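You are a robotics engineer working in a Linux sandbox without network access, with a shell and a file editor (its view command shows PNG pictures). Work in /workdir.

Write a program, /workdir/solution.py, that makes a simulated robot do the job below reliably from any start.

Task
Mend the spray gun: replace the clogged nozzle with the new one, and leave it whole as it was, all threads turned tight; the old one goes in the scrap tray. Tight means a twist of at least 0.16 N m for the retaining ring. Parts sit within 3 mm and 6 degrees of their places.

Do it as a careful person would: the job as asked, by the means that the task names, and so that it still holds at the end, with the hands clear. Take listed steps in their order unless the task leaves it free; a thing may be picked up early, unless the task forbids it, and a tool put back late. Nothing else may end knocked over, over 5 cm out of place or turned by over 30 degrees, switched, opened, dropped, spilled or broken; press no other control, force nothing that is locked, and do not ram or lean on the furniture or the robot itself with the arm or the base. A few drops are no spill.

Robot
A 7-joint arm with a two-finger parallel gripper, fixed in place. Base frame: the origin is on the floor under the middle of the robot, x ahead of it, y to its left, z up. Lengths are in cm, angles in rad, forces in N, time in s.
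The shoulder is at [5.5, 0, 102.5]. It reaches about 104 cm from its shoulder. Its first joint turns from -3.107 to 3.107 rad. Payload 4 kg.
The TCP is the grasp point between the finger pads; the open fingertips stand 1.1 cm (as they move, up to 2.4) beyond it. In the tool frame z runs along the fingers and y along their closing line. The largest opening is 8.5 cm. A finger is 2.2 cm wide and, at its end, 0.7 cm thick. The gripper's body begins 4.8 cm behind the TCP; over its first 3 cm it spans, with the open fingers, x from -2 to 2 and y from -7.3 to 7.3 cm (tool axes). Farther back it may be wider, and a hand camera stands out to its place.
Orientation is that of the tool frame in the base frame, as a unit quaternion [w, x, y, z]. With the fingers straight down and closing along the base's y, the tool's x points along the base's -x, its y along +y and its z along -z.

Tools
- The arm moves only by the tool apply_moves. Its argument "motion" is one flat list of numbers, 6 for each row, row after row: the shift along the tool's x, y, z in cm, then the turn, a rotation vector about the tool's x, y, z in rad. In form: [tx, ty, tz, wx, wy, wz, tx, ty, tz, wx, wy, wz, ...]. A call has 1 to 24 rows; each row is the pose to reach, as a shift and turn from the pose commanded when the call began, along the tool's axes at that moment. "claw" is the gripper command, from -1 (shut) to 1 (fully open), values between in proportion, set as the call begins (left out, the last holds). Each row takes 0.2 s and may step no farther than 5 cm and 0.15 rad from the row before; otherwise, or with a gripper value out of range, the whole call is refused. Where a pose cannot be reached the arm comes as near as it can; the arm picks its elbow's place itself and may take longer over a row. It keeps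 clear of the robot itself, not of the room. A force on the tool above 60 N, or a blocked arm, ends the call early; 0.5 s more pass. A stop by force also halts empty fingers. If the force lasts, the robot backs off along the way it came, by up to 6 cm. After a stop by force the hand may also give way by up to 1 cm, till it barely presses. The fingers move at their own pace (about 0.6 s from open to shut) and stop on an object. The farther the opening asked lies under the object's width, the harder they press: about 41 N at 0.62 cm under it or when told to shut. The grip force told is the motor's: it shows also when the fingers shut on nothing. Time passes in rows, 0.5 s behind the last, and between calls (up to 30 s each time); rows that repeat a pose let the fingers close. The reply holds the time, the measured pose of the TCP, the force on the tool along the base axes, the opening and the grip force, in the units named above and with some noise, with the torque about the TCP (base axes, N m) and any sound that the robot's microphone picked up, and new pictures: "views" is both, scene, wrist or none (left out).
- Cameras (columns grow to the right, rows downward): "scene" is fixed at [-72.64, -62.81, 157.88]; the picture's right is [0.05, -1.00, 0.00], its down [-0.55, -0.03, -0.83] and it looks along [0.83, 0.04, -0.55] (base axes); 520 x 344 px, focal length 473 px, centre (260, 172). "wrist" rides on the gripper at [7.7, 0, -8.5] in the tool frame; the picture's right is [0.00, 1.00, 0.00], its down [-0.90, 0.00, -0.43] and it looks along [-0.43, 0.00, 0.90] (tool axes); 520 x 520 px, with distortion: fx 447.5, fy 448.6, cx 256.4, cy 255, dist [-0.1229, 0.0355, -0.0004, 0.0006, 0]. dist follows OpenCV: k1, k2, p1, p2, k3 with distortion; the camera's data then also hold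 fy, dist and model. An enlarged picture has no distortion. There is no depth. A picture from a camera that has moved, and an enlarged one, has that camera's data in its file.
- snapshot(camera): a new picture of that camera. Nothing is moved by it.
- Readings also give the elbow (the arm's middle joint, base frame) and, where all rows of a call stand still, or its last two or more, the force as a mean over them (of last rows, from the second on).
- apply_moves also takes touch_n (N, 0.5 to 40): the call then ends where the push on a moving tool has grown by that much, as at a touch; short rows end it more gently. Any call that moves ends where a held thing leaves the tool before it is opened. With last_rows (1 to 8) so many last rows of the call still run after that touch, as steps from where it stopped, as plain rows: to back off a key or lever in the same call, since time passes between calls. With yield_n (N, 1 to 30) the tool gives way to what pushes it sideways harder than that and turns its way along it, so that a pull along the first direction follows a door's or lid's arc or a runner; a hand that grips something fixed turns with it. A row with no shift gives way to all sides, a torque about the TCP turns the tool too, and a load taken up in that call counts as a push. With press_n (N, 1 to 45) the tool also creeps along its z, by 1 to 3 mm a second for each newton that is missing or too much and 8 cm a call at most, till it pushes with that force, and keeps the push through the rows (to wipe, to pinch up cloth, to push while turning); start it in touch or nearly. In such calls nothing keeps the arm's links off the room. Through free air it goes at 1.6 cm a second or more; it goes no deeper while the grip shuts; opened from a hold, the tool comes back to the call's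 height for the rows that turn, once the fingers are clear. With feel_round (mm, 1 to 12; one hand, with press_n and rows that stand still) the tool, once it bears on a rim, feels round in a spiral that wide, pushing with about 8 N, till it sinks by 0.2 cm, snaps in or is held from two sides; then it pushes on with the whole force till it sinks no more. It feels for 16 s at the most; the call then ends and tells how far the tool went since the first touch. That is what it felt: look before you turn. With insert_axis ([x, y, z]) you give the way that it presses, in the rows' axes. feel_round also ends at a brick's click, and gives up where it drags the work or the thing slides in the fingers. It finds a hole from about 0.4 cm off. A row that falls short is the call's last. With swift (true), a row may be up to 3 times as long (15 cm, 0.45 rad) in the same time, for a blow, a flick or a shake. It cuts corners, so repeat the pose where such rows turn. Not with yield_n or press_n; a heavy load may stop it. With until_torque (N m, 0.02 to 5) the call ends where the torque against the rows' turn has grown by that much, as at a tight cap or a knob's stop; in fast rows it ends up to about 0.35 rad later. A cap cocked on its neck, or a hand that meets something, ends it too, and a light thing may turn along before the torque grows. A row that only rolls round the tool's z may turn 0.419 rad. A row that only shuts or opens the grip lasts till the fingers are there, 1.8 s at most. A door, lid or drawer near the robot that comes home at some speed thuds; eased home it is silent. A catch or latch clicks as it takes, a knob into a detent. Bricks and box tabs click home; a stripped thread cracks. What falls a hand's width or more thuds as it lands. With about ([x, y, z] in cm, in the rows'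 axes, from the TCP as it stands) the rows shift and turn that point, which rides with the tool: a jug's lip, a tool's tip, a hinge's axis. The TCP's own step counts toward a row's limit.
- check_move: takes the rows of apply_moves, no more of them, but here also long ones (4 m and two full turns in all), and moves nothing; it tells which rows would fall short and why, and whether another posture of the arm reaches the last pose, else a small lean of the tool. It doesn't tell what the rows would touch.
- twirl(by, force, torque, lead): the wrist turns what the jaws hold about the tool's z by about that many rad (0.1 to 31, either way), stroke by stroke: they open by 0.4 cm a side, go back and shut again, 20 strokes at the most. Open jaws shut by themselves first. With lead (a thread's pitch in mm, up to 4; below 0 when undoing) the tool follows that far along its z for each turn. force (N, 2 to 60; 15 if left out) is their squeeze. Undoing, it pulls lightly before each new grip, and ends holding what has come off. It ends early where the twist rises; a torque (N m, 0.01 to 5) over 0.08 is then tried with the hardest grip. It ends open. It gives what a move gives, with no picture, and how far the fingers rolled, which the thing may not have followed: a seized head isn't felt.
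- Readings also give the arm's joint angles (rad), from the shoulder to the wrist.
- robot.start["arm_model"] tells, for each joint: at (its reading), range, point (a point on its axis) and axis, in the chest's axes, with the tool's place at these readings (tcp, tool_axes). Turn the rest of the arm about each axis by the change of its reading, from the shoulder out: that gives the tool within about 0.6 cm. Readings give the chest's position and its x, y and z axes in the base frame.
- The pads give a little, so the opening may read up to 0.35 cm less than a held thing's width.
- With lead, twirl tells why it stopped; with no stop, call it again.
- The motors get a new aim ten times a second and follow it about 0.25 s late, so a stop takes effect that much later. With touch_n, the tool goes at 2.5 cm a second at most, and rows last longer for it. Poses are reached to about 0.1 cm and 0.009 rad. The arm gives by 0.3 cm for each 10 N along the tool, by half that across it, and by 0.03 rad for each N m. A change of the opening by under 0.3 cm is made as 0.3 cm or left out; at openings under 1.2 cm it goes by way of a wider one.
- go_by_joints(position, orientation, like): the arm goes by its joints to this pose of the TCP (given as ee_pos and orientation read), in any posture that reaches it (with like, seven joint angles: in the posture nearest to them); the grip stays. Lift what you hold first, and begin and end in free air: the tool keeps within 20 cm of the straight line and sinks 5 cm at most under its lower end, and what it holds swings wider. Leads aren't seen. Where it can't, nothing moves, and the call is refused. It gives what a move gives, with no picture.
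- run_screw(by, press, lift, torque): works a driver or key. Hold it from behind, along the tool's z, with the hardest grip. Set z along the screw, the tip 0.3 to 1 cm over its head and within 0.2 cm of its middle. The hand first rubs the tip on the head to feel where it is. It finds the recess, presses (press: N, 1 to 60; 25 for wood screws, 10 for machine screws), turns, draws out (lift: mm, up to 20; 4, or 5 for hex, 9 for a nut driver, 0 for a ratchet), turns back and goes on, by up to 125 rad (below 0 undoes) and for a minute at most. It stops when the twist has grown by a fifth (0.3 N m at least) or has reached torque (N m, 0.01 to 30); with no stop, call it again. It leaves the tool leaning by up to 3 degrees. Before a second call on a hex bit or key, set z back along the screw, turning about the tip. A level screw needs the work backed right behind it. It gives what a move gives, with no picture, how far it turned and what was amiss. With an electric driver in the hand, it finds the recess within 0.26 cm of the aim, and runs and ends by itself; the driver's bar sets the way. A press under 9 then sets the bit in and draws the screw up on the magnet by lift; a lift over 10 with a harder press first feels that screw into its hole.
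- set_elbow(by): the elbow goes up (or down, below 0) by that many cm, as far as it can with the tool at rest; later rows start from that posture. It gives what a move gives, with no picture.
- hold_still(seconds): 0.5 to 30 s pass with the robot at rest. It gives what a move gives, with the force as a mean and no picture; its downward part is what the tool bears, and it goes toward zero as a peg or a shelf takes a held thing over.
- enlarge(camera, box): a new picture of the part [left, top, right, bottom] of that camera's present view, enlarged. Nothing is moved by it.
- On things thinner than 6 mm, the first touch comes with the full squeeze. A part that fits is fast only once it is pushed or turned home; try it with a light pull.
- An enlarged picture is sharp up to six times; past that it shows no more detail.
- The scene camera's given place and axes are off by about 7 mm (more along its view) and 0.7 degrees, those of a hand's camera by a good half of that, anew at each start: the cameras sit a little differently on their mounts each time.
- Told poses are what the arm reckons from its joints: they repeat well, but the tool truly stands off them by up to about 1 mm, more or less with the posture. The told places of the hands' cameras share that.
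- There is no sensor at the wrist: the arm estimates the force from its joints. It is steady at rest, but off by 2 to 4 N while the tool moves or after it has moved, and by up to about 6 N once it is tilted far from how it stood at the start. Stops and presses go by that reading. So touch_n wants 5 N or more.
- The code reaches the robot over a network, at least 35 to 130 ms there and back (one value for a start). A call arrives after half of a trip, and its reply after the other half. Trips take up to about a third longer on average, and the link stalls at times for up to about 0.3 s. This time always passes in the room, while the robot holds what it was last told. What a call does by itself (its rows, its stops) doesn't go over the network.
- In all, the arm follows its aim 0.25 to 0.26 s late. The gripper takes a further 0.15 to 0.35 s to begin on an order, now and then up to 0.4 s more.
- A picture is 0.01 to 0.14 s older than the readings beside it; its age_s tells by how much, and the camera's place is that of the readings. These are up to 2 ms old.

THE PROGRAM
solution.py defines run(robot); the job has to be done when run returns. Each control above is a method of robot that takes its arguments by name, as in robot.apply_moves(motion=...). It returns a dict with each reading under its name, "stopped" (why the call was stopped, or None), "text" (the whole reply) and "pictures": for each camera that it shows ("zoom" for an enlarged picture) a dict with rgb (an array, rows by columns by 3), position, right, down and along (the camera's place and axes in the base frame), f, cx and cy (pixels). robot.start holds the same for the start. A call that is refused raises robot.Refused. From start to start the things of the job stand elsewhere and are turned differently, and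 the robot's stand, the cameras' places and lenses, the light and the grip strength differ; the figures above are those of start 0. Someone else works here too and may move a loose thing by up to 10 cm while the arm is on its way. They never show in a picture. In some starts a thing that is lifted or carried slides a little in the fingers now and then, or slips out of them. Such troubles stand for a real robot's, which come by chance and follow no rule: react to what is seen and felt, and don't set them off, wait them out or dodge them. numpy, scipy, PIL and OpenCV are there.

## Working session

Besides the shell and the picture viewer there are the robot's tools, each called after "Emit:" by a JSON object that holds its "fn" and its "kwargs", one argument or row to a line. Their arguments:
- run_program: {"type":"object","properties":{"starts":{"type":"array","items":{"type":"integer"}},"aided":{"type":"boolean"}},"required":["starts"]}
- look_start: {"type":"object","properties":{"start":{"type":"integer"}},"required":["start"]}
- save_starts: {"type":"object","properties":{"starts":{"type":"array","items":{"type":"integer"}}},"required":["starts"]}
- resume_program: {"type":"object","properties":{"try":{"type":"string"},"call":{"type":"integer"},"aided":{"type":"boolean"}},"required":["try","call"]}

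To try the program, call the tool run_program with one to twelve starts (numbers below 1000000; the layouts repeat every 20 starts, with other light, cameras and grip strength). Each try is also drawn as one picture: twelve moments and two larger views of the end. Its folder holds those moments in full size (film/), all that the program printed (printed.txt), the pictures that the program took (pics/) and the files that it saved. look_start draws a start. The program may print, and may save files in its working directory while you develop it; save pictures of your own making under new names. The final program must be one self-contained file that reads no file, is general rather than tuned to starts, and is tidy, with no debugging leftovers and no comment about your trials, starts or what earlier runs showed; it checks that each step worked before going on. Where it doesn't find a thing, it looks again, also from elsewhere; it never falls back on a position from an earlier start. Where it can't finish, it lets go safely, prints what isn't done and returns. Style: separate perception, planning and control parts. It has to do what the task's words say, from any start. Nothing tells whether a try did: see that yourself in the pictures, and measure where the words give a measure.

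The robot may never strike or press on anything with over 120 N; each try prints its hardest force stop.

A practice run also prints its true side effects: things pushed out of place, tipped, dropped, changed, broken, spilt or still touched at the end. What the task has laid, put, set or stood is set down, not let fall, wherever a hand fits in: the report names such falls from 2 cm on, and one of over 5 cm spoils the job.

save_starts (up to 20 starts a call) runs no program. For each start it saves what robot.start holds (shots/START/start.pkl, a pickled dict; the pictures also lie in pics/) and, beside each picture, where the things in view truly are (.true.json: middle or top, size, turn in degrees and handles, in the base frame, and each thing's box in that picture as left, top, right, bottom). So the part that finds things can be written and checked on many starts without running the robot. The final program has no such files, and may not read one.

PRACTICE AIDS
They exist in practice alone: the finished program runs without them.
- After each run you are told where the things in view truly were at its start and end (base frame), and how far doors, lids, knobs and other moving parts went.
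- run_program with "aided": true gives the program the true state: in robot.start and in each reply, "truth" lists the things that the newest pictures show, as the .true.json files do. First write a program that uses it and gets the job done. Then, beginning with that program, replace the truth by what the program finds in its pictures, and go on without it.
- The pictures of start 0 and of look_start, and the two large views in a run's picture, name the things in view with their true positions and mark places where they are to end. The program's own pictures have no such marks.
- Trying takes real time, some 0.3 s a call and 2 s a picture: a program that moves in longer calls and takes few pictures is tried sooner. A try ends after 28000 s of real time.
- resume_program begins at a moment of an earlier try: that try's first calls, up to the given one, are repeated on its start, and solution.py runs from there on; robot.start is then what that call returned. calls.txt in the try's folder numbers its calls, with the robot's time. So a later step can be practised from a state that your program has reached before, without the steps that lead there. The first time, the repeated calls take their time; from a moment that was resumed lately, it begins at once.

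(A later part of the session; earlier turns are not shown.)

```bash
cd /workdir && cat src/a_head.py src/b_shape.py src/c_parts.py src/d_view.py
```

```text
"""Mend the spray gun: swap the clogged nozzle for the new one and close the gun again.

Lengths are in cm, angles in rad, places in the robot's base frame. The file has four parts:
the models of the parts, perception, planning and control; the job itself comes last.
"""
import contextlib
import itertools
from dataclasses import dataclass
from functools import cached_property

import cv2
import numpy as np
from scipy import ndimage
from scipy.optimize import least_squares
from scipy.spatial.transform import Rotation

UP = np.array([0.0, 0.0, 1.0])


class Trouble(Exception):
    """A step could not be done."""


def unit(v):
    return v / np.linalg.norm(v, axis=-1, keepdims=True)


def wrap(angle, period=2 * np.pi):
    """The equivalent angle nearest to zero."""
    return (angle + period / 2) % period - period / 2


def turn(rotvec):
    return Rotation.from_rotvec(rotvec).as_matrix()


def level(heading):
    """The horizontal unit vector with that heading."""
    return np.array([np.cos(heading), np.sin(heading), 0.0])


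def at_height(point, z):
    return np.array([point[0], point[1], z])


@dataclass(frozen=True)
class Pose:
    """A frame: its origin and its axes, as columns."""
    p: np.ndarray
    R: np.ndarray

    def __matmul__(self, other):
        return Pose(self.apply(other.p), self.R @ other.R)

    def apply(self, points):
        return np.asarray(points, float) @ self.R.T + self.p

    def inverse(self):
        return Pose(-self.R.T @ self.p, self.R.T)

    def shifted(self, shift):
        return Pose(self.p + shift, self.R)

    def turned(self, rotvec, about):
        rotation = turn(rotvec)
        return Pose(about + rotation @ (self.p - about), rotation @ self.R)

    def near(self, other, distance, angle):
        between = self.inverse() @ other
        return np.linalg.norm(between.p) < distance and Rotation.from_matrix(between.R).magnitude() < angle

    @property
    def axis(self):
        return self.R[:, 2]

    @property
    def yaw(self):
        return float(np.arctan2(self.R[1, 0], self.R[0, 0]))

    @property
    def tilt(self):
        return float(np.arccos(np.clip(self.R[2, 2], -1, 1)))

    @property
    def lying(self):
        return self.tilt > 1.1


def upright(point, yaw=0.0):
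    return Pose(np.array(point, float), turn(UP * yaw))


IDENTITY = upright([0, 0, 0])


# ======================================================================================
# Models of the parts
# ======================================================================================

class Shape:
    """A turned part in its own frame: z along its axis, from its foot up.

    skin and bore are its outer and inner profiles as (radius, z), from the foot up; rims are the
    sharp circular edges; horn is (inner x at the root, inner x at the top, outer x, half width,
    z of the root, z of the top) of the two horns that stand on its x axis.
    """

    def __init__(self, skin, rims, bore=None, horn=None):
        self.skin = np.array(skin, float)
        self.rims = rims
        self.bore = None if bore is None else np.array(bore, float)
        self.horn = horn
        self.radius = self.skin[:, 0].max()
        self.height = horn[5] if horn else self.skin[-1, 1]
        self.middle = UP * (self.skin[0, 1] + self.height) / 2

    def depth(self, tilt):
        """How far its lowest point lies under its middle at that tilt."""
        return (self.skin[:, 0] * np.sin(tilt) + (self.middle[2] - self.skin[:, 1]) * np.cos(tilt)).max()

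    def holds(self, points):
        """Which of these points lie within the material."""
        x, y, z = np.moveaxis(points, -1, 0)
        r = np.hypot(x, y)
        skim = 0.012
        inside = (r < np.interp(z, self.skin[:, 1], self.skin[:, 0]) - skim)
        inside &= (z > self.skin[0, 1] + skim) & (z < self.skin[-1, 1] - skim)
        if self.bore is not None:
            inside &= r > np.interp(z, self.bore[:, 1], self.bore[:, 0]) + skim
        if self.horn:
            root, tip, outer, half, low, high = self.horn
            inside |= ((abs(x) > np.interp(z, [low, high], [root, tip]) + skim) & (abs(x) < outer - skim)
                       & (abs(y) < half - skim) & (z > low - 0.2) & (z < high - skim))
        return inside

    def edges(self, eye, spacing=0.1):
        """Points and tangents of the edges that can be seen from eye."""
        lines = self._flanks(eye) + self._horn_lines()
        pieces = [self._circle(r, z, spacing) for r, z in self.rims] + self._shoulders(eye, spacing)
        for a, b in lines:
            count = max(1, int(np.linalg.norm(b - a) / spacing))
            share = (np.arange(count)[:, None] + 0.5) / count
            pieces.append((a + share * (b - a), np.tile(unit(b - a), (count, 1))))
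        points, tangents = (np.concatenate(column) for column in zip(*pieces))
        steps = np.geomspace(0.03, 5.0, 40)[:, None, None]
        seen = ~self.holds(points + steps * unit(eye - points)).any(axis=0)
        return points[seen], tangents[seen]

    @staticmethod
    def _circle(r, z, spacing):
        angle = np.linspace(0, 2 * np.pi, max(20, int(2 * np.pi * r / spacing)), endpoint=False)
        c, s = np.cos(angle), np.sin(angle)
        return np.c_[r * c, r * s, np.full_like(c, z)], np.c_[-s, c, np.zeros_like(c)]

    def _flanks(self, eye):
        """The straight outlines of the cones and cylinders."""
        lines = []
        for (r0, z0), (r1, z1) in zip(self.skin[:-1], self.skin[1:]):
            if z1 - z0 > 0.05:
                cosine = (r0 + (r1 - r0) / (z1 - z0) * (eye[2] - z0)) / max(np.hypot(*eye[:2]), 1e-6)
                for side in (-1, 1) if abs(cosine) < 1 else ():
                    out = level(np.arctan2(eye[1], eye[0]) + side * np.arccos(cosine))
                    lines.append((r0 * out + z0 * UP, r1 * out + z1 * UP))
        return lines

    def _shoulders(self, eye, spacing):
        """The arcs along which a blunt corner of the profile makes the outline."""
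        profile = np.vstack([[0, self.skin[0, 1]], self.skin, [0, self.skin[-1, 1]]])
        arcs = []
        for before, (r, z), after in zip(profile, profile[1:], profile[2:]):
            if (r, z) not in self.rims:
                points, tangents = self._circle(r, z, spacing)
                sight = eye - points
                outward = (sight[:, :2] * points[:, :2]).sum(axis=1) / r
                faces = [dz * outward - dr * sight[:, 2] > 0 for dr, dz in ((r, z) - before, after - (r, z))]
                arcs.append((points[faces[0] != faces[1]], tangents[faces[0] != faces[1]]))
        return arcs

    def _horn_lines(self):
        if not self.horn:
            return []
        root, tip, outer, half, low, high = self.horn
        lines = [((tip, -half, high), (tip, half, high)), ((outer, -half, high), (outer, half, high)),
                 ((root, -half, low), (root, half, low))]
        for y in (-half, half):
            lines += [((tip, y, high), (outer, y, high)), ((root, y, low), (tip, y, high)),
                      ((outer, y, low), (outer, y, high))]
        return [tuple(np.array(line) * [side, 1, 1]) for line in lines for side in (-1, 1)]


RING = Shape(skin=[(2.23, 0.0), (2.23, 1.45), (2.06, 1.65)], rims=[(2.06, 1.65), (1.394, 1.65)],
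             bore=[(1.85, 0.0), (1.85, 1.25), (1.394, 1.251), (1.394, 1.65)])
CAP = Shape(skin=[(1.72, 0.0), (1.72, 0.39), (1.325, 0.391), (1.325, 2.23), (1.105, 2.7)],
            rims=[(1.72, 0.39), (1.105, 2.7), (0.213, 2.7)], horn=(0.622, 0.935, 1.174, 0.393, 2.7, 3.556))
NOZZLE = Shape(skin=[(0.455, 0.0), (0.455, 1.0), (0.802, 1.06), (0.802, 2.365), (0.225, 3.17), (0.161, 3.477)],
               rims=[(0.455, 0.0), (0.802, 1.06), (0.161, 3.477)])

# The gun's frame has its origin in the middle of the neck's top face, on which the cap sits.
NECK = Shape(skin=[(1.788, -1.24), (1.788, -0.19), (1.68, 0.0)], rims=[(1.68, 0.0), (0.634, 0.0)])
HEAD = Shape(skin=[(2.23, -0.91), (2.23, 0.51), (2.06, 0.71), (1.325, 0.711), (1.325, 2.23), (1.105, 2.7)],
             rims=[(2.06, 0.71), (1.394, 0.71), (1.105, 2.7), (0.213, 2.7)], horn=CAP.horn)
NECK_HEIGHT = 8.6    # of that face above the bench
RING_DROP = 0.93     # of the tight ring's foot below that face
RING_START = 0.5     # of the loose ring's foot, as it rests on the start of the thread
NOZZLE_DROP = 1.06   # of the seated nozzle's foot
THREAD_LEAD = 0.15
PLATE_REACH, PLATE_HEIGHT = 8.5, 1.2    # of the plate that the gun is bolted to

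BRASS, BLUE, RED, GREEN = (44, 20), (217, 17), (2, 16), (152, 28)    # hue and its leeway, in degrees
SURE = 0.5    # the share of a shape's edges that a picture has to bear out


@dataclass(eq=False)
class Part:
    """A loose part: what it is like, and what is known of where it is."""
    name: str
    shape: Shape
    width: float               # across which it is gripped,
    band: tuple                # between these heights above its foot
    drop: float                # of its foot below the neck's top, when it is put on the gun
    entry: float               # the height above that at which it has to be lined up
    tint: tuple = None
    toppled: float = None      # its tilt on its side, if a fall is apt to leave it so
    sure: float = SURE
    pose: Pose = None          # where it was last
    found: bool = False        # whether it is taken to be there still
    upset: bool = False        # whether it may have fallen

    @cached_property
    def hull(self):
        return post(np.zeros(3), self.shape.radius, self.shape.height)

    @property
    def middle(self):
        return self.pose.apply(self.shape.middle)

    def lies_at(self, pose):
        """Notes the outcome of looking for the part: its pose, or None."""
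        self.found = pose is not None
        self.upset |= not self.found and self.pose is not None
        self.pose = pose or self.pose


def gun_parts():
    """The ring, the cap, the clogged nozzle, and the new one, which mirrors what is round it."""
    nozzle = dict(shape=NOZZLE, width=1.6, band=(1.4, 2.36), drop=NOZZLE_DROP, entry=1.5, toppled=np.pi / 2)
    return (Part("retaining ring", RING, width=4.46, band=(0.35, 1.45), drop=RING_START, entry=3.3, tint=BLUE),
            Part("air cap", CAP, width=2.65, band=(0.85, 2.23), drop=0.0, entry=2.9, tint=BRASS, toppled=1.77),
            Part("clogged nozzle", tint=RED, **nozzle), Part("new nozzle", sure=0.4, **nozzle))


class Hand:
    """The gripper at some opening, as boxes in the tool's frame."""
    PAD = 1.1                            # half the width of a finger
    CAMERA = np.array([7.7, 0.0, -8.5])
    CAMERA_PITCH = 0.445                 # of the tool, for the camera to look straight down
    PITCHES = (-0.82, 1.06)              # between which the hand's body stays above its fingertips

    def __init__(self, opening):
        self.tip = np.interp(opening, [1.6, 2.7, 4.4, 6.0, 8.5], [2.4, 2.35, 2.2, 1.9, 1.1])
        gap, tip = opening / 2, self.tip
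        finger = np.array([[[-self.PAD, gap, tip - 4.0], [self.PAD, gap + 0.75, tip]],
                           [[-self.PAD, gap, tip - 4.0], [self.PAD, gap + 1.6, tip - 0.8]],
                           [[-1.6, gap, -4.8], [1.6, gap + 2.8, tip - 2.6]]])
        self.fingers = np.concatenate([finger, np.sort(finger * [1, -1, 1], axis=1)])
        self.boxes = np.concatenate([self.fingers, [[[-2.0, -5.0 - gap / 2, -4.8], [2.0, 5.0 + gap / 2, -2.6]],
                                                    [[-2.0, -7.3, -7.8], [2.0, 7.3, -4.8]],
                                                    [[-6.5, -4.8, -16.0], [10.3, 4.8, -7.2]],
                                                    [[-4.8, -4.8, -36.0], [8.0, 4.8, -16.0]]]])


def box_distance(points, boxes):
    """How far each point lies from the nearest of the boxes."""
    points = points[..., None, :]
    outside = np.maximum(np.maximum(boxes[:, 0] - points, points - boxes[:, 1]), 0)
    return np.sqrt((outside ** 2).sum(axis=-1).min(axis=-1))


def post(foot, radius, height):
    """Points on an upright cylinder."""
    angles = np.linspace(0, 2 * np.pi, int(12 * radius) + 4, endpoint=False)
    rings = [(radius, z) for z in np.linspace(0, height, int(height / 0.6) + 2)]
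    rings += [(r, height) for r in np.arange(0, radius, 0.6)]
    return foot + np.array([r * level(angle) + z * UP for r, z in rings for angle in angles])


# ======================================================================================
# Perception
# ======================================================================================

class View:
    """A picture and its camera. mount is the correction to the camera's told pose."""

    def __init__(self, picture, mount=IDENTITY):
        self.rgb = picture["rgb"]
        self.told = Pose(np.array(picture["position"], float),
                         np.column_stack([picture[k] for k in ("right", "down", "along")]))
        self.camera = self.told @ mount
        self.focal = np.array([picture["f"], picture.get("fy", picture["f"])])
        self.centre = np.array([picture["cx"], picture["cy"]]) - 0.5
        self.lens = np.array(picture.get("dist", np.zeros(5)), float)
        self.size = np.array(self.rgb.shape[1::-1])
        self._edge_maps = {}

    def _distort(self, xy):
        k1, k2, p1, p2, k3 = self.lens
        x, y = xy[..., 0], xy[..., 1]
        r2 = x * x + y * y
        radial = 1 + r2 * (k1 + r2 * (k2 + r2 * k3))
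        return np.stack([x * radial + 2 * p1 * x * y + p2 * (r2 + 2 * x * x),
                         y * radial + 2 * p2 * x * y + p1 * (r2 + 2 * y * y)], axis=-1)

    def pixels(self, points):
        local = self.camera.inverse().apply(points)
        xy = np.clip(local[..., :2] / np.maximum(local[..., 2:], 1e-3), -2, 2)
        return self._distort(xy) * self.focal + self.centre

    def rays(self, pixels):
        seen = (np.asarray(pixels, float) - self.centre) / self.focal
        xy = seen
        for _ in range(8):
            xy = xy + seen - self._distort(xy)
        return unit(np.concatenate([xy, np.ones_like(xy[..., :1])], axis=-1) @ self.camera.R.T)

    def on_plane(self, pixels, z):
        """Where the rays of these pixels meet the level plane at height z."""
        rays = self.rays(pixels)
        return self.camera.p + rays * (z - self.camera.p[2]) / np.minimum(rays[..., 2:], -1e-3)

    def scale(self, point):
        """Pixels per cm at that point."""
        return self.focal[0] / max((point - self.camera.p) @ self.camera.axis, 1.0)

    def shows(self, pixels, margin=0):
        return ((pixels >= margin) & (pixels <= self.size - 1 - margin)).all(axis=-1)

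    @cached_property
    def slopes(self):
        """The colour gradient's tensor (xx, xy, yy) at each pixel, in units of the grain."""
        smooth = cv2.GaussianBlur(self.rgb.astype(np.float32), (0, 0), 1.2)
        gx, gy = (cv2.Sobel(smooth, cv2.CV_32F, dx, 1 - dx, scale=1 / 8) for dx in (1, 0))
        tensor = np.dstack([(gx * gx).sum(2), (gx * gy).sum(2), (gy * gy).sum(2)])
        grain = np.percentile(tensor[..., 0] + tensor[..., 2], 30)
        return tensor / np.clip(grain, 0.08, 0.6)

    def edge_map(self, sector, stride):
        """The edges whose normal lies in that twelfth of a half turn, at every stride-th pixel."""
        if (sector, stride) not in self._edge_maps:
            edges = edginess(self.slopes, level(sector * np.pi / 12)[:2].astype(np.float32))
            edges = cv2.dilate(edges, np.ones((2 * (stride // 2) + 1,) * 2))
            self._edge_maps[sector, stride] = cv2.GaussianBlur(edges, (0, 0), 0.7 * stride)[::stride, ::stride]
        return self._edge_maps[sector, stride]


def sample(image, pixels):
    """The image's values at these pixels, interpolated; zero outside it."""
    pixels = np.asarray(pixels, np.float32)
    flat = pixels.reshape(-1, 2)
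    rows = np.pad(flat, ((0, -len(flat) % 512), (0, 0))).reshape(-1, 512, 2)
    values = cv2.remap(image, rows, None, cv2.INTER_LINEAR).reshape(rows.size // 2, -1)[:len(flat)]
    return values.reshape(pixels.shape[:-1] + image.shape[2:])


def across(slopes, normals):
    """The squared gradient along the normals."""
    nx, ny = normals[..., 0], normals[..., 1]
    return np.maximum(slopes[..., 0] * nx * nx + 2 * slopes[..., 1] * nx * ny + slopes[..., 2] * ny * ny, 0)


def edginess(slopes, normals):
    """From 0 to 1: how surely an edge with that normal is there."""
    strength = across(slopes, normals)
    aligned = np.maximum(3 * strength - 2 * (slopes[..., 0] + slopes[..., 2]), 0)
    return aligned / (strength + 6.0)


# ---- fitting a shape's edges to pictures ---------------------------------------------

def outline(view, shape, pose, hidden=None, spacing=0.1):
    """The shape's edges in this view: points in its own frame, pixels and normals."""
    own, tangents = shape.edges(pose.inverse().apply(view.camera.p), spacing)
    points = pose.apply(own)
    pixels = view.pixels(points)
    along = view.pixels(pose.apply(own + 0.01 * tangents)) - pixels
    keep = view.shows(pixels, 3) & (np.linalg.norm(along, axis=1) > 0.002 * view.scale(pose.p))
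    if hidden is not None:
        steps = np.linspace(0.05, 5.0, 30)[:, None, None]
        keep &= ~hidden(points + steps * unit(view.camera.p - points)).any(axis=0)
    return own[keep], pixels[keep], unit(along[keep])[:, ::-1] * [1, -1]


def slide(view, shape, pose, reach, hidden=None):
    """Slides the shape, at its height, by up to reach to where it fits best: the score and the pose."""
    _, pixels, normals = outline(view, shape, pose, hidden, 0.15)
    if len(pixels) < 10:
        return 0.0, pose
    middle = pose.apply(shape.middle)
    stride = max(1, int(view.scale(middle) / 35))
    span = int(np.ceil(reach * view.scale(middle) / stride))
    sectors = np.round(np.arctan2(normals[:, 1], normals[:, 0]) / np.pi * 12).astype(int) % 12
    total = np.zeros((2 * span + 1, 2 * span + 1), np.float32)
    for sector in np.unique(sectors):
        edges = np.pad(view.edge_map(sector, stride), span + 1)
        for u, v in np.round(pixels[sectors == sector] / stride).astype(int) + 1:
            total += edges[v:v + 2 * span + 1, u:u + 2 * span + 1]
    v, u = np.unravel_index(total.argmax(), total.shape)
    there = view.on_plane(view.pixels(middle) + (np.array([u, v]) - span) * stride, middle[2])
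    return float(total[v, u]) / len(pixels), pose.shifted(there - middle)


def nearest_edges(view, pixels, normals, reach):
    """For each outline point, the picture's best edge along its normal: its pixel and its weight."""
    steps = np.arange(-np.ceil(reach), np.ceil(reach) + 0.1, 0.5)
    slopes = sample(view.slopes, pixels[:, None] + steps[:, None] * normals[:, None])
    strength = np.sqrt(across(slopes, normals[:, None]))
    sure = edginess(slopes, normals[:, None])
    left, middle, right = strength[:, :-2], strength[:, 1:-1], strength[:, 2:]
    merit = ((middle >= left) & (middle > right)) * sure[:, 1:-1] * middle ** 0.25
    merit *= np.exp(-(steps[1:-1] / reach) ** 2)
    pick = np.arange(len(pixels)), merit.argmax(axis=1)
    bend = np.minimum(left[pick] - 2 * middle[pick] + right[pick], -1e-6)
    offset = steps[1:-1][pick[1]] + np.clip(0.25 * (left[pick] - right[pick]) / bend, -0.25, 0.25)
    return pixels + offset[:, None] * normals, np.where(merit[pick] > 0, sure[:, 1:-1][pick], 0.0)


def refine(views, shape, pose, spread, axes=np.eye(3), hidden=None):
    """Moves the shape till its edges fall on the pictures' edges: the support and the pose.

    spread is how far the pose may be off: the shifts along the axes, then the turns about them.
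    """
    middle, spread = pose.apply(shape.middle), np.array(spread, float)

    def moved(x):
        return pose.turned(axes @ x[3:], middle).shifted(axes @ x[:3])

    def misses(x, matches):
        parts, now = [x / spread], moved(x)
        for view, own, normals, slack, found, weight in matches:
            miss = ((view.pixels(now.apply(own)) - found) * normals).sum(axis=1) * 3 / slack
            parts.append(weight * np.sign(miss) * np.sqrt(np.log1p(miss ** 2)))
        return np.concatenate(parts)

    x = np.zeros(6)
    for reach in (0.15, 0.1, 0.06, 0.04):
        matches = []
        for view in views:
            own, pixels, normals = outline(view, shape, moved(x), hidden)
            if len(own) < 10:
                return 0.0, pose
            slack = max(reach * view.scale(middle), 2.0)
            matches.append((view, own, normals, slack, *nearest_edges(view, pixels, normals, slack)))
        x = least_squares(misses, x, x_scale=spread, max_nfev=12, args=(matches,)).x
    return float(np.mean([support(view, shape, moved(x), hidden) for view in views])), moved(x)


def support(view, shape, pose, hidden=None):
    """The share of the shape's edges that the picture bears out."""
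    _, pixels, normals = outline(view, shape, pose, hidden)
    if len(pixels) < 10:
        return 0.0
    slack = max(0.03 * view.scale(pose.p), 1.2)
    found, weight = nearest_edges(view, pixels, normals, slack + 1)
    return float(np.mean(weight * (np.linalg.norm(found - pixels, axis=1) < slack)))


def best_fit(view, shape, poses, reach, spread, axes=np.eye(3), hidden=None, keep=2):
    """The best fit that is to be had from one of these poses: the support and the pose."""
    slid = sorted((slide(view, shape, pose, reach, hidden) for pose in poses), key=lambda fit: -fit[0])
    fits = [refine([view], shape, slide(view, shape, pose, 0.3, hidden)[1], spread, axes, hidden)
            for _, pose in slid[:keep]]
    return max(fits, key=lambda fit: fit[0])
```

```bash
cd /workdir && cat src/e_spot.py src/f_chart.py src/g_eyes.py
```

```text
# ---- spotting things by their colour -------------------------------------------------

def tinted(rgb, tint, saturation=0.45):
    """Which pixels have that tint."""
    hue, strength, value = np.moveaxis(cv2.cvtColor(rgb.astype(np.float32) / 255, cv2.COLOR_RGB2HSV), -1, 0)
    return (abs(wrap(hue - tint[0], 360)) < tint[1]) & (strength > saturation) & (value > 0.1)


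def patches(mask, least):
    """The connected patches of at least that many pixels, each as an array of (column, row)."""
    labels, _ = ndimage.label(mask)
    found = [np.column_stack(where[::-1]) for where in ndimage.value_indices(labels, ignore_value=0).values()]
    return [patch for patch in found if len(patch) >= least]


def gun_guesses(view):
    """Where the gun's head may be, the likeliest first: brass within blue, with the mat round it."""
    blue, green = tinted(view.rgb, BLUE), tinted(view.rgb, GREEN, 0.25)
    rows, columns = np.indices(blue.shape)
    guesses = []
    for patch in patches(tinted(view.rgb, BRASS, 0.55), 20):
        middle = patch.mean(axis=0)
        scale = np.sqrt(len(patch) / 4.5)
        away = np.hypot(columns - middle[0], rows - middle[1]) / scale
        merit = min(blue[away < 3.2].mean(), 0.25) * (green[(away > 4) & (away < 13)].mean() + 0.05)
        if merit > 0.01:
            ray = view.rays(middle)
            guesses.append((merit, view.camera.p + ray * view.focal[0] / scale / (ray @ view.camera.axis)))
    return [point for _, point in sorted(guesses, key=lambda guess: -guess[0])]


# ---- the bench from above ------------------------------------------------------------

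def disc(radius):
    rows, columns = np.indices((2 * int(radius) + 1,) * 2) - int(radius)
    return (np.hypot(rows, columns) <= radius).astype(np.uint8)


def bare_mat(view):
    """Which pixels show the mat's green, in light or in shadow."""
    smooth = cv2.GaussianBlur(view.rgb, (0, 0), 1.0)
    green = tinted(smooth, GREEN, 0.25)
    purity = np.log(smooth + 8.0) @ [-0.7, 1.0, -0.3]
    return green & (purity > 0.65 * np.median(purity[green])) if green.any() else green


def tray_red(view):
    return tinted(view.rgb, RED)


def broad(mask, side):
    """The part of the mask that squares with this side fit into."""
    covered = np.zeros(mask.shape, bool)
    offsets = np.moveaxis(np.indices((2 * int(side) + 1,) * 2) - int(side), 0, -1)
    for angle in np.arange(6) * np.pi / 12:
        square = (abs(offsets @ turn(UP * angle)[:2, :2]).max(axis=-1) <= side / 2).astype(np.uint8)
        covered |= cv2.morphologyEx(mask.astype(np.uint8), cv2.MORPH_OPEN, square) > 0
    return covered


def specks(view, z):
    """The middles, as pixels, of small things on a mat at height z."""
    scale = view.focal[0] / (view.camera.p[2] - z)
    other = ~bare_mat(view)
    near_broad = cv2.dilate(broad(other, 2.2 * scale).astype(np.uint8), disc(0.25 * scale)) > 0
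    small = other & ~near_broad
    joined = cv2.dilate(small.astype(np.uint8), disc(0.4 * scale)) > 0
    middles = []
    for patch in patches(joined, 1):
        core = patch[small[patch[:, 1], patch[:, 0]]]
        if 0.04 < len(core) / scale ** 2 < 6 and np.ptp(core, axis=0).max() < 4.5 * scale:
            middles.append(core.mean(axis=0))
    return middles


class Chart:
    """What lies where round a point on the mat, as these views from above show it; front points to the robot's side."""
    CELL, REACH = 0.25, 48.0
    TRAY_HEIGHT, TRAY_FLOOR = 3.0, 0.4

    def __init__(self, views, centre, front):
        steps = np.arange(-self.REACH, self.REACH, self.CELL)
        self.cells = centre + np.stack(np.meshgrid(steps, steps, [0.0]), axis=-1)[:, :, 0]
        self.mat = self._seen(views, bare_mat, 0.0)
        forward = (self.cells - centre) @ front
        abreast = self.mat & (abs((self.cells - centre) @ np.cross(front, UP)) < 15)
        self.bench = forward < (np.percentile(forward[abreast], 99) if abreast.any() else np.inf)
        self.tray = self._nearest_tray(self._seen(views, tray_red, self.TRAY_HEIGHT),
                                       self._seen(views, bare_mat, self.TRAY_HEIGHT), centre)

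    def _seen(self, views, classify, height):
        """The cells that, at this height above the mat, belong to a class in any of the views."""
        seen = np.zeros(self.cells.shape[:2], bool)
        for view in views:
            seen |= sample(classify(view).astype(np.float32), view.pixels(self.cells + height * UP)) > 0.5
        return seen

    def _nearest_tray(self, red, mat, centre):
        solid = broad(ndimage.binary_fill_holes(red & ~mat), 5.0 / self.CELL)
        tray = np.zeros_like(solid)
        found = patches(solid, 60 / self.CELL ** 2)
        if found:
            columns, rows = min(found, key=lambda patch: np.linalg.norm(
                self.cells[patch[:, 1], patch[:, 0]].mean(axis=0) - centre)).T
            tray[rows, columns] = True
        return tray

    def depth(self, mask):
        """How far within the mask each cell lies."""
        return ndimage.distance_transform_edt(mask) * self.CELL

    @cached_property
    def obstacles(self):
        """Points on a roof that covers the bigger things: the broader a thing, the taller it may be."""
        things = broad(~self.mat & self.bench, 2.2 / self.CELL)
        near_tray = self.depth(~self.tray) < 1.0
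        height = np.minimum(1.5 + 2.2 * self.depth(things & ~near_tray), 28.0)
        height[self.tray] = np.where(self.depth(self.tray) < 1.2, self.TRAY_HEIGHT, self.TRAY_FLOOR)[self.tray]
        thinned = np.zeros_like(things)
        thinned[::2, ::2] = True
        chosen = (things & ~near_tray | self.tray) & thinned
        return self.cells[chosen] + height[chosen, None] * UP


# ---- looking with the robot's cameras ------------------------------------------------

class Eyes:
    """Takes pictures from where the arm stands and measures the parts in them."""

    def __init__(self, robot, arm):
        self.robot, self.arm = robot, arm
        self.mount = IDENTITY    # the correction to the wrist camera's told pose
        self.mat = None          # the mat's height
        self._lens = View(robot.start["pictures"]["wrist"])
        self._fixing = arm.pose.inverse() @ self._lens.told

    def look(self, camera="wrist"):
        picture = self.robot.snapshot(camera=camera)["pictures"][camera]
        return View(picture, self.mount if camera == "wrist" else IDENTITY)

    def zoom(self, point, radius, scene=None):
        """An enlarged picture of the ball round that point: by the wrist camera, or within the scene view."""
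        self._lens.camera = self.arm.pose @ self._fixing @ self.mount
        view = scene or self._lens
        half = np.clip(radius * view.scale(point), 20, view.size.min() / 2 - 1)
        middle = np.clip(view.pixels(point), half, view.size - half)
        box = [int(edge) for edge in (*(middle - half), *(middle + half))]
        picture = self.robot.enlarge(camera="scene" if scene else "wrist", box=box)["pictures"]["zoom"]
        return View(picture, IDENTITY if scene else self.mount)

    def behind_fingers(self):
        to_tool, fingers = self.arm.pose.inverse(), Hand(self.arm.opening).fingers
        return lambda points: box_distance(to_tool.apply(points), fingers) == 0

    def gun_in_sight(self, camera):
        """The gun's rough pose, or None if this camera doesn't show it."""
        view = self.look(camera)
        for guess in gun_guesses(view)[:3]:
            close = self.zoom(guess, 5.5, view if camera == "scene" else None)
            eye = close.camera.p
            poses = [upright(eye + (guess - eye) * stretch - 2 * UP, yaw)
                     for stretch in np.geomspace(0.78, 1.28, 11) for yaw in np.arange(4) * np.pi / 4]
            quality, pose = best_fit(close, HEAD, poses, 1.5, [5, 5, 5, 0.001, 0.001, 0.5])
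            if quality > SURE:
                return pose
        return None

    def sight_head(self, gun):
        """A close view of the gun's head and the pose that this view alone gives it, or None."""
        view = self.zoom(gun.apply(HEAD.middle), 4.2)
        poses = [gun.shifted(rise * UP) for rise in (-1.0, -0.5, 0.0, 0.5, 1.0)]
        quality, pose = best_fit(view, HEAD, poses, 1.8, [1, 1, 1, 0.001, 0.001, 0.1], hidden=self.behind_fingers())
        return (view, pose) if quality > SURE else None

    def calibrate(self, sightings):
        """Finds how the camera sits, so that all sightings of the head agree; returns the gun's pose."""
        marks = [(view.told, view.camera.inverse().apply(pose.apply(HEAD.middle))) for view, pose in sightings]

        def places(x):
            return np.array([(told @ Pose(x[:3], turn(x[3:]))).apply(mark) for told, mark in marks])

        def misses(x):
            return np.r_[x / [0.3, 0.3, 0.3, 0.005, 0.005, 0.005], (places(x) - places(x).mean(axis=0)).ravel() / 0.04]

        x = least_squares(misses, np.zeros(6)).x
        self.mount = Pose(x[:3], turn(x[3:]))
        views = [view for view, _ in sightings]
        for view in views:
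            view.camera = view.told @ self.mount
        gun = upright(places(x).mean(axis=0) - HEAD.middle, sightings[-1][1].yaw)
        gun = refine(views, HEAD, gun, [0.1, 0.1, 0.1, 0.001, 0.001, 0.1])[1]
        self.mat = gun.p[2] - NECK_HEIGHT
        return upright(gun.p, gun.yaw)

    def locate(self, part, expected, reach):
        """The part's pose, if it is within reach of the expected one or has fallen near there; else None."""
        shape, hidden = part.shape, self.behind_fingers()
        middle = expected.apply(shape.middle)
        view = self.zoom(middle, shape.radius + reach + 0.8 + 1.5 * part.upset)
        yaws = expected.yaw + (np.arange(-4, 4) * np.pi / 8 if shape.horn else np.zeros(1))
        spin = 0.3 if shape.horn else 0.001

        def fit(poses, sway, slip, keep):
            return best_fit(view, shape, poses, reach + part.upset, [0.3, 0.3, slip, sway, sway, max(spin, 10 * sway)],
                            hidden=hidden, keep=keep)

        def sighted(z):
            return view.on_plane(view.pixels(middle), z)

        fits = []
        if expected.tilt < 0.01:
            quality, pose = fit([upright(expected.p, yaw) for yaw in yaws], 0.005, 0.03, 2)
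            fits.append((quality, upright(pose.p, pose.yaw)))
        if part.upset and part.toppled:
            low = self.mat + shape.depth(part.toppled)
            quality, pose = fit(tipped(shape, sighted(low), part.toppled, 36, yaws[::2]), 0.02, 0.03, 4)
            fits.append((quality + 0.35 * stands_out(view, shape, pose) - 0.1, pose))
            quality, pose = fit(tipped(shape, sighted(max(middle[2], low + 0.6)), part.toppled, 36, yaws[::2]), 0.1, 0.4, 4)
            fits.append((quality - 0.12, pose))
        if part.upset and middle[2] > self.mat + NECK_HEIGHT / 2:
            leans = ((0.0, 1), (0.22, 6), (0.48, 12), (0.78, 16))
            quality, pose = fit([pose for rise in (-0.3, 0.5, 1.4) for lean, count in leans
                                 for pose in tipped(shape, sighted(middle[2] + rise), lean, count, yaws[::2])], 0.15, 0.5, 8)
            fits.append((quality - 0.05, pose))
        quality, pose = max(fits, key=lambda found: found[0], default=(0.0, None))
        return pose if quality > part.sure else None

    def in_hand(self, part, held):
        """The held part's pose in the tool's frame, or None; held is where it was before."""
        shape, tool = part.shape, self.arm.pose
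        expected = tool @ held
        middle = expected.apply(shape.middle)
        view, hidden = self.zoom(middle, shape.radius + 1.8), self.behind_fingers()
        spread = [0.3, 0.03, 0.3, 0.01, 0.1, 0.1 if shape.horn else 0.001]
        poses = [expected.turned(tool.R[:, 1] * pitch, middle).shifted(tool.axis * sunk)
                 for pitch in (0, -0.15, 0.15, -0.3, 0.3) for sunk in (0, -0.4, 0.4, 0.8)]
        quality, pose = best_fit(view, shape, poses, 1.0, spread, tool.R, hidden, keep=3)
        return tool.inverse() @ pose if quality > part.sure else None

    def ground_is(self, kind, spot, radius, boxes):
        """Whether what can be seen of the ground round the spot, past these boxes in the tool's frame, is of that kind."""
        view, points = self.look(), post(spot, radius, 0.0)
        sight = points + np.linspace(0, 0.8, 30)[:, None, None] * (view.camera.p - points)
        pixels = view.pixels(points[(box_distance(self.arm.pose.inverse().apply(sight), boxes) > 0.2).all(axis=0)])
        seen = sample(kind(view).astype(np.float32), pixels[view.shows(pixels)]) if len(pixels) else []
        return len(seen) < 10 or np.mean(seen) > 0.8


def tipped(shape, middle, lean, count, yaws=(0.0,)):
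    """The shape's poses with its middle there, tipped by lean in that many directions."""
    return [upright(middle - shape.middle, yaw).turned(lean * level(2 * np.pi * k / count), middle)
            for k in range(count) for yaw in yaws]


def stands_out(view, shape, pose):
    """From 0 to 1: how clearly the view shows something along the shape's axis, with the mat on both sides."""
    spine = pose.apply(np.linspace(0.1, 0.9, 12)[:, None] * shape.height * UP)
    side = (shape.radius + 0.3) * unit(np.cross(pose.axis, view.camera.p - pose.p))
    mat = bare_mat(view).astype(np.float32)
    return (1 - sample(mat, view.pixels(spine)).mean()) * sample(mat, view.pixels([spine + side, spine - side])).mean()


def part_guesses(view, part, z):
    """Where the part may be on or near a mat at height z, going by its colour; the likeliest first."""
    if part.tint is None:
        coloured = cv2.dilate((tinted(view.rgb, BRASS) | tinted(view.rgb, BLUE)).astype(np.float32), disc(5))
        return [view.on_plane(pixel, z + 2.0) for pixel in specks(view, z) if not sample(coloured, pixel)]
    scale = view.focal[0] / (view.camera.p[2] - z)
    mat = bare_mat(view)
    rows, columns = np.indices(mat.shape)
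    guesses = []
    mask = cv2.morphologyEx(tinted(view.rgb, part.tint).astype(np.uint8), cv2.MORPH_CLOSE, disc(0.3 * scale))
    for patch in patches(mask, 0.15 * (part.width * scale) ** 2):
        if np.ptp(patch, axis=0).max() < 8 * scale:
            middle = patch.mean(axis=0)
            about = mat[np.hypot(columns - middle[0], rows - middle[1]) < 7 * scale].mean()
            guesses.append((about, view.on_plane(middle, z + 1.5)))
    return [point for about, point in sorted(guesses, key=lambda guess: -guess[0]) if about > 0.1]
```

```bash
cd /workdir && cat src/h_plan.py src/i_arm.py
```

```text
# ======================================================================================
# Planning
# ======================================================================================

HOVER = 4.5        # above a grip or a seat, for the last look
PLAY = 1.4         # by which the fingers open wider than a part
OVERLOOK = 39.0    # the camera's height over the mat for a survey; the hand is then above everything
HEADINGS = np.radians(np.arange(0, 360, 10))


def pointing(heading, pitch=0.0):
    """The tool's axes: fingers down, the camera's side toward heading, the fingers pitched toward that side."""
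    return np.column_stack([level(heading), level(heading - np.pi / 2), -UP]) @ turn([0, pitch, 0])


def heading_of(pose):
    return np.arctan2(pose.R[0, 1], -pose.R[1, 1])


def pitch_of(pose):
    return np.arctan2(pose.R[2, 0], -pose.R[2, 2])


class Reach:
    """Which poses the arm can take, and the way from one to another."""
    MOST_ROLL, MOST_BEND = 2.55, 1.95    # of the last two joints

    def __init__(self, start):
        model = start["arm_model"]
        points = np.array(model["point"], float)
        shoulder = at_height(points[0], points[1, 2])
        self.shoulder = shoulder + start["chest position"]
        self.upper_arm, self.forearm, self.hand = (
            np.linalg.norm(a - b) for a, b in ((shoulder, points[3]), (points[3], points[5]), (points[5], model["tcp"])))

    def bearing(self, point):
        return np.arctan2(*(point - self.shoulder)[1::-1])

    def roll(self, pose):
        """How far the hand is turned from having its camera on the far side."""
        return wrap(heading_of(pose) - self.bearing(pose.p))

    def elbow(self, pose):
        """Where the elbow is at its highest with the tool at that pose; None if the pose is too near or too far."""
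        wrist = pose.p - self.hand * pose.axis - self.shoulder
        span, out = np.linalg.norm(wrist), unit(wrist)
        if not 27 < span < self.upper_arm + self.forearm - 1.2:
            return None
        along = (span ** 2 + self.upper_arm ** 2 - self.forearm ** 2) / (2 * span)
        return self.shoulder + along * out + np.sqrt(self.upper_arm ** 2 - along ** 2) * unit(UP - out[2] * out)

    def allows(self, pose):
        """Whether the arm takes the pose with its wrist bent downward and its last two joints clear of their ends."""
        elbow = self.elbow(pose)
        if elbow is None or abs(self.roll(pose)) > self.MOST_ROLL:
            return False
        forearm = unit(pose.p - self.hand * pose.axis - elbow)
        under = unit(forearm[2] * forearm - UP)
        ahead, down, aside = np.array([forearm, under, np.cross(forearm, under)]) @ pose.axis
        return ahead > np.cos(self.MOST_BEND) and down > 0.22 and abs(aside) < 1.8 * down

    def path(self, a, b, step, swing):
        """Poses from a to b, no more than step and swing apart, with the hand rolling the way that it can."""
        spin = wrap(self.bearing(b.p) - self.bearing(a.p)) + self.roll(b) - self.roll(a)
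        lean = Rotation.from_matrix(a.R.T @ turn(-spin * UP) @ b.R).as_rotvec()
        count = int(max(np.linalg.norm(b.p - a.p) / step, (abs(spin) + np.linalg.norm(lean)) / swing)) + 1
        return [Pose(a.p + share * (b.p - a.p), turn(share * spin * UP) @ a.R @ turn(share * lean))
                for share in np.arange(1, count + 1) / count]

    def way(self, a, b):
        """Waypoints from a to b; the fingers point straight down in between if the arm can't go there directly."""
        if all(map(self.allows, self.path(a, b, 3.0, 0.2))):
            return [a, b]
        return [a, *(Pose(end.p, pointing(heading_of(end))) for end in (a, b)), b]


def hand_boxes(opening, part=None, held=None):
    """The hand's boxes, with one more round the part that it holds."""
    boxes = Hand(opening).boxes
    if part is None:
        return boxes
    surface = held.apply(part.hull)
    return np.concatenate([boxes, [[surface.min(axis=0), surface.max(axis=0)]]])


def clearance(pose, boxes, obstacles, enough, rises=(0.0,)):
    """How near the boxes come to the obstacles with the tool at these heights over that pose, up to enough."""
    for rise in rises:
        points = pose.shifted(rise * UP).inverse().apply(obstacles)
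        near = ((points > boxes[:, 0].min(axis=0) - enough) & (points < boxes[:, 1].max(axis=0) + enough)).all(axis=1)
        enough = box_distance(points[near], boxes).min(initial=enough)
    return enough


def grip_on(part, pose, heading, pitch=0.0, offset=0.0):
    """The tool's pose for gripping a standing or leaning part by its band, offset along the pads from their middle."""
    low, high = part.band
    axes = turn(np.cross(UP, pose.axis) / np.sinc(pose.tilt / np.pi)) @ pointing(heading, pitch)
    overlap = ((high - low) / 2 - Hand.PAD * abs(np.sin(pitch)) - offset * np.sin(pitch)) / np.cos(pitch)
    contact = np.array([offset, 0, Hand(part.width).tip - overlap])
    return Pose(pose.apply((low + high) / 2 * UP) - axes @ contact, axes)


def grip_on_lying(part, pose, side, slant, askew=0.0):
    """The tool's pose for gripping a lying part, with the fingers slanted toward its foot and clear of any flange there.

    side is 1 to have the camera over the part's foot, and -1 to have it over its top.
    """
    shape, top = part.shape, np.arctan2(*pose.axis[1::-1])
    axes = pointing(top + askew + np.pi * (side > 0), side * slant)
    tips = np.array([[x, 0, Hand(part.width).tip] for x in (-Hand.PAD, Hand.PAD)]) @ axes.T
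    ground = pose.apply(shape.middle)[2] - shape.depth(pose.tilt)
    flange = shape.skin[shape.skin[:, 0] > part.width / 2 + 0.1, 1].max(initial=0.0)
    along = flange + 0.4 - (tips @ level(top)).min()
    return Pose(at_height(pose.p, ground + 0.2 - tips[:, 2].min()) + along * level(top), axes)


def squared_up(part, held):
    """The part's pose in the tool's frame once the jaws have set it parallel to their pads."""
    return held.turned(np.cross(held.axis, unit(held.axis * [1, 0, 1])), held.apply(part.shape.middle))


def standing_on(spot):
    """The ways to stand a part on the spot, each with its penalty."""
    return [(0.0, upright(spot, yaw)) for yaw in HEADINGS]


def lying_on(spot, part, held):
    """The poses in which the held part can be laid on the spot."""
    pitch = np.arctan(held.axis[2] / (held.axis[0] or 1e-9))
    attitudes = [pointing(heading, pitch) @ held.R for heading in HEADINGS]
    return [Pose(spot + part.shape.radius * UP - axes @ part.shape.middle, axes) for axes in attitudes]


def slanted_grips(part, pose):
    """Grips on a lying part after which the hand can stand it up, each with its penalty."""
    return [(0.0, grip_on_lying(part, pose, 1, part.toppled - 0.73)), (0.5, grip_on_lying(part, pose, -1, part.toppled - 0.88))]


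def search_pattern(count):
    """Level shifts that cover a disc evenly, from its middle outward."""
    return [0.05 * np.sqrt(k) * level(2.4 * k) for k in range(1, count + 1)]


class Planner:
    """Chooses grips, places and routes that the arm can reach and that keep it off the obstacles."""

    def __init__(self, reach):
        self.reach = reach

    def workable(self, pose):
        return Hand.PITCHES[0] < pitch_of(pose) < Hand.PITCHES[1] and all(
            self.reach.allows(pose.shifted(rise * UP)) for rise in (0, HOVER))

    def best(self, options, part, obstacles):
        """Of (penalty, pose), the workable pose with the most room for the least penalty, or None; and its room.

        The room is that of the whole way down to the pose.
        """
        best, least, boxes = (None, 0.0), np.inf, hand_boxes(part.width + PLAY)
        for penalty, pose in sorted(options, key=lambda option: option[0]):
            if penalty >= least:
                break
            if self.workable(pose):
                room = clearance(pose, boxes, obstacles, 2.0, np.arange(0, 10, 1.5))
                cost = penalty + 2.0 - room + 6 * max(0.6 - room, 0)
                if cost < least and room > 0.15:
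                    best, least = (pose, room), cost
        return best

    def grip(self, part, obstacles, liked_heading, goals):
        """The tool's pose for taking the part, if possible so that it can be brought to one of the goals; or None."""
        if part.pose.lying:
            options = slanted_grips(part, part.pose) + [
                (2.5 + abs(slant) + 4 * abs(askew), grip_on_lying(part, part.pose, side, slant, askew))
                for side in (-1, 1) for slant in (0, -0.3, 0.3, 0.6) for askew in (0, -0.25, 0.25, -0.45, 0.45)]
        else:
            options = [(0.25 * abs(wrap(swing)) + 3 * abs(pitch) + 1.5 * abs(offset),
                        grip_on(part, part.pose, liked_heading + swing, pitch, offset))
                       for swing in HEADINGS for pitch in (0, -0.12, 0.12, -0.25, 0.25) for offset in (0, -0.4, 0.4)]
            carries = [goal @ part.pose.inverse() for goal in goals or [part.pose]]
            options = [(penalty + 10 * abs(pose.R[2, 1]) + 6 * (not any(self.workable(c @ pose) for c in carries)), pose)
                       for penalty, pose in options]
        return self.best(options, part, obstacles)[0]

    def placing(self, part, held, options, obstacles, liked_roll):
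        """Of (penalty, pose of the part), the best to bring the held part to with room to let go; or None."""
        tools = [(penalty, pose @ held.inverse()) for penalty, pose in options]
        tool, room = self.best([(penalty + 0.3 * abs(self.reach.roll(tool) - liked_roll), tool)
                                for penalty, tool in tools], part, obstacles)
        return tool @ held if room > 0.8 else None

    def setting_down(self, part, held, spots, obstacles, liked_roll):
        """The held part's pose on the first of the spots that will do, or None.

        It is stood if the grip allows that; else it is laid so that a slanted grip can take it next.
        """
        stood = (standing_on(spot) for spot in spots)
        laid = ([(0.0, pose) for pose in lying_on(spot, part, held)
                 if self.best(slanted_grips(part, pose), part, obstacles)[1] > 1.5] for spot in spots)
        return next(filter(None, (self.placing(part, held, options, obstacles, liked_roll)
                                  for options in itertools.chain(stood, laid))), None)

    def route(self, here, goal, boxes, obstacles, ceiling):
        """Waypoints up, over and down to the goal, as low as the obstacles allow; or None."""
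        def raised(pose):
            poses = [pose.shifted(rise * UP) for rise in np.arange(0, max(ceiling - pose.p[2], 0) + 1, 2.0)]
            return poses[:1] + [pose for pose in poses[1:] if self.reach.allows(pose)]

        best, most = None, 0.2
        for a, b in sorted(itertools.product(raised(here), raised(goal)),
                           key=lambda ends: sorted((end.p[2] for end in ends), reverse=True)):
            waypoints, room = self.reach.way(a, b), 1.5
            for pose in (pose for leg in zip(waypoints, waypoints[1:]) for pose in self.reach.path(*leg, 1.5, 0.15)):
                room = clearance(pose, boxes, obstacles, room)
                if room <= most:
                    break
            if room > most:
                best, most = waypoints + [goal], room
            if most >= 1.5:
                break
        return best

    def overlook(self, point, across):
        """The tool's pose from which the camera looks straight down on that point of the mat, or None."""
        bearing = self.reach.bearing(point)
        for heading in (bearing + wrap(across - bearing, np.pi), bearing):
            for pitch in Hand.CAMERA_PITCH + np.array([0.0, 0.2, 0.4]):
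                axes = pointing(heading, pitch)
                back = level(heading) * np.tan(pitch - Hand.CAMERA_PITCH)
                pose = Pose(point + OVERLOOK * (UP - back) - axes @ Hand.CAMERA, axes)
                if self.reach.allows(pose):
                    return pose
        return None

    def round_head(self, gun):
        """Poses from which the camera sees the gun's head from many sides and distances."""
        head, poses = gun.apply(HEAD.middle), []
        for roll, pitch, distance in ((0.0, 0.0, 11.5), (1.7, 0.0, 7.5), (1.2, 0.4, 6.5),
                                      (-1.0, 0.0, 5.5), (-2.4, -0.35, 7.0), (-2.2, 0.0, 5.5)):
            axes = pointing(self.reach.bearing(head) + roll, pitch)
            poses.append(Pose(head - distance * axes[:, 2], axes))
        return [pose for pose in poses if self.reach.allows(pose)]


def ranked_spots(chart, room, least, enough, near):
    """Cells with at least that room, the best first: roomy, and close to the point near."""
    cells, room = chart.cells[::4, ::4], room[::4, ::4]
    cost = np.linalg.norm((cells - near)[..., :2], axis=-1) - 2.0 * np.minimum(room, enough)
    return cells[room >= least][np.argsort(cost[room >= least])]


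def parking_spots(chart, part, others, gun):
    """Places on the bare mat where the part may stand, away from the other parts."""
    room = chart.depth(chart.mat)
    for other in others:
        away = np.linalg.norm((chart.cells - other.middle)[..., :2], axis=-1)
        room = np.minimum(room, away - other.shape.radius - 2.0)
    return ranked_spots(chart, room, part.shape.radius + 1.5, part.shape.radius + 4.5, gun.p)


def tray_spots(chart, gun):
    return ranked_spots(chart, chart.depth(chart.tray), 2.8, 4.5, gun.p) + chart.TRAY_FLOOR * UP


# ======================================================================================
# Control
# ======================================================================================

class Arm:
    """Moves the tool and works the gripper. pose is the tool's pose as measured, aim as commanded."""
    WIDEST = 8.5

    def __init__(self, robot, reach):
        self.robot, self.reach = robot, reach
        self.reading = robot.start
        self.aim = self.pose
        self.closed = False    # whether the fingers were last told to grip

    @property
    def pose(self):
        w, x, y, z = self.reading["orientation"]
        return Pose(np.array(self.reading["ee_pos"], float), Rotation.from_quat([x, y, z, w]).as_matrix())

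    @property
    def opening(self):
        return self.reading["grip_width"]

    @property
    def twist(self):
        """The torque against a clockwise turn about the vertical."""
        return self.reading["moment"][2]

    def grips(self, width):
        return self.reading["finger_force"] > 4 and abs(self.opening - width) < 0.6

    def _rows(self, rows, **options):
        self.reading = self.robot.apply_moves(motion=[float(value) for value in np.ravel(rows)], **options)
        aim = self.aim @ Pose(np.array(rows[-1][:3]), turn(rows[-1][3:]))
        arrived = not self.reading["stopped"] and aim.near(self.pose, 1.0, 0.08)
        self.aim = aim if arrived else self.pose
        return arrived

    def move(self, goal, step=3.0, swing=0.13, **options):
        """Goes straight to the goal, by step and swing a row; tells whether it got there without a stop."""
        poses = self.reach.path(self.aim, goal, step, swing) + [goal]
        for first in range(0, len(poses), 20):
            to_tool = self.aim.inverse()
            steps = [to_tool @ pose for pose in poses[first:first + 20]]
            if not self._rows([[*row.p, *Rotation.from_matrix(row.R).as_rotvec()] for row in steps], **options):
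                return False
        return True

    def settle(self, within):
        """In free air, nudges the tool till it stands within that distance of its aim, and about true to it."""
        goal = self.aim
        for _ in range(4):
            left = goal.inverse() @ self.pose
            slant = Rotation.from_matrix(left.R).as_rotvec()
            if np.linalg.norm(left.p * [1, 1, 0.5]) < within and np.linalg.norm(slant) < 0.012:
                return
            share = 1.0 if np.linalg.norm(left.p) > 0.2 else 0.6
            self.aim = goal @ Pose(share * left.p, turn(slant * (np.linalg.norm(slant) > 0.008)))
            self.move(goal)

    def raise_elbow(self):
        """Brings the elbow back up if it has sunk to the side."""
        highest = self.reach.elbow(self.pose)
        if highest is not None and highest[2] - self.reading["elbow"][2] > 6.0:
            self.reading = self.robot.set_elbow(by=float(highest[2] - self.reading["elbow"][2]))
            self.aim = self.pose

    def feel_to(self, goal, step=0.5, force=7.0):
        """Goes slowly to the goal; tells whether it got there without touching anything."""
        return self.move(goal, step, 0.05, touch_n=force)

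    def roll(self, angle, rise, swing=0.35, **options):
        """Turns anticlockwise about the downward fingers as it rises; tells whether it got through."""
        count = int(abs(angle) / swing) + 1
        shares = [*np.arange(1, count + 1) / count, 1.0]
        return self._rows([[0, 0, -rise * share, 0, 0, -angle * share] for share in shares], **options)

    def open_to(self, width):
        self._rows(np.zeros((1, 6)), claw=float(np.clip(2 * width / self.WIDEST - 1, -1, 1)))
        self.closed = False

    def close_on(self, width, squeeze=0.7):
        """Closes to squeeze under that width; tells whether something as wide is held."""
        self.open_to(width - squeeze)
        self.closed = True
        return self.grips(width)
```

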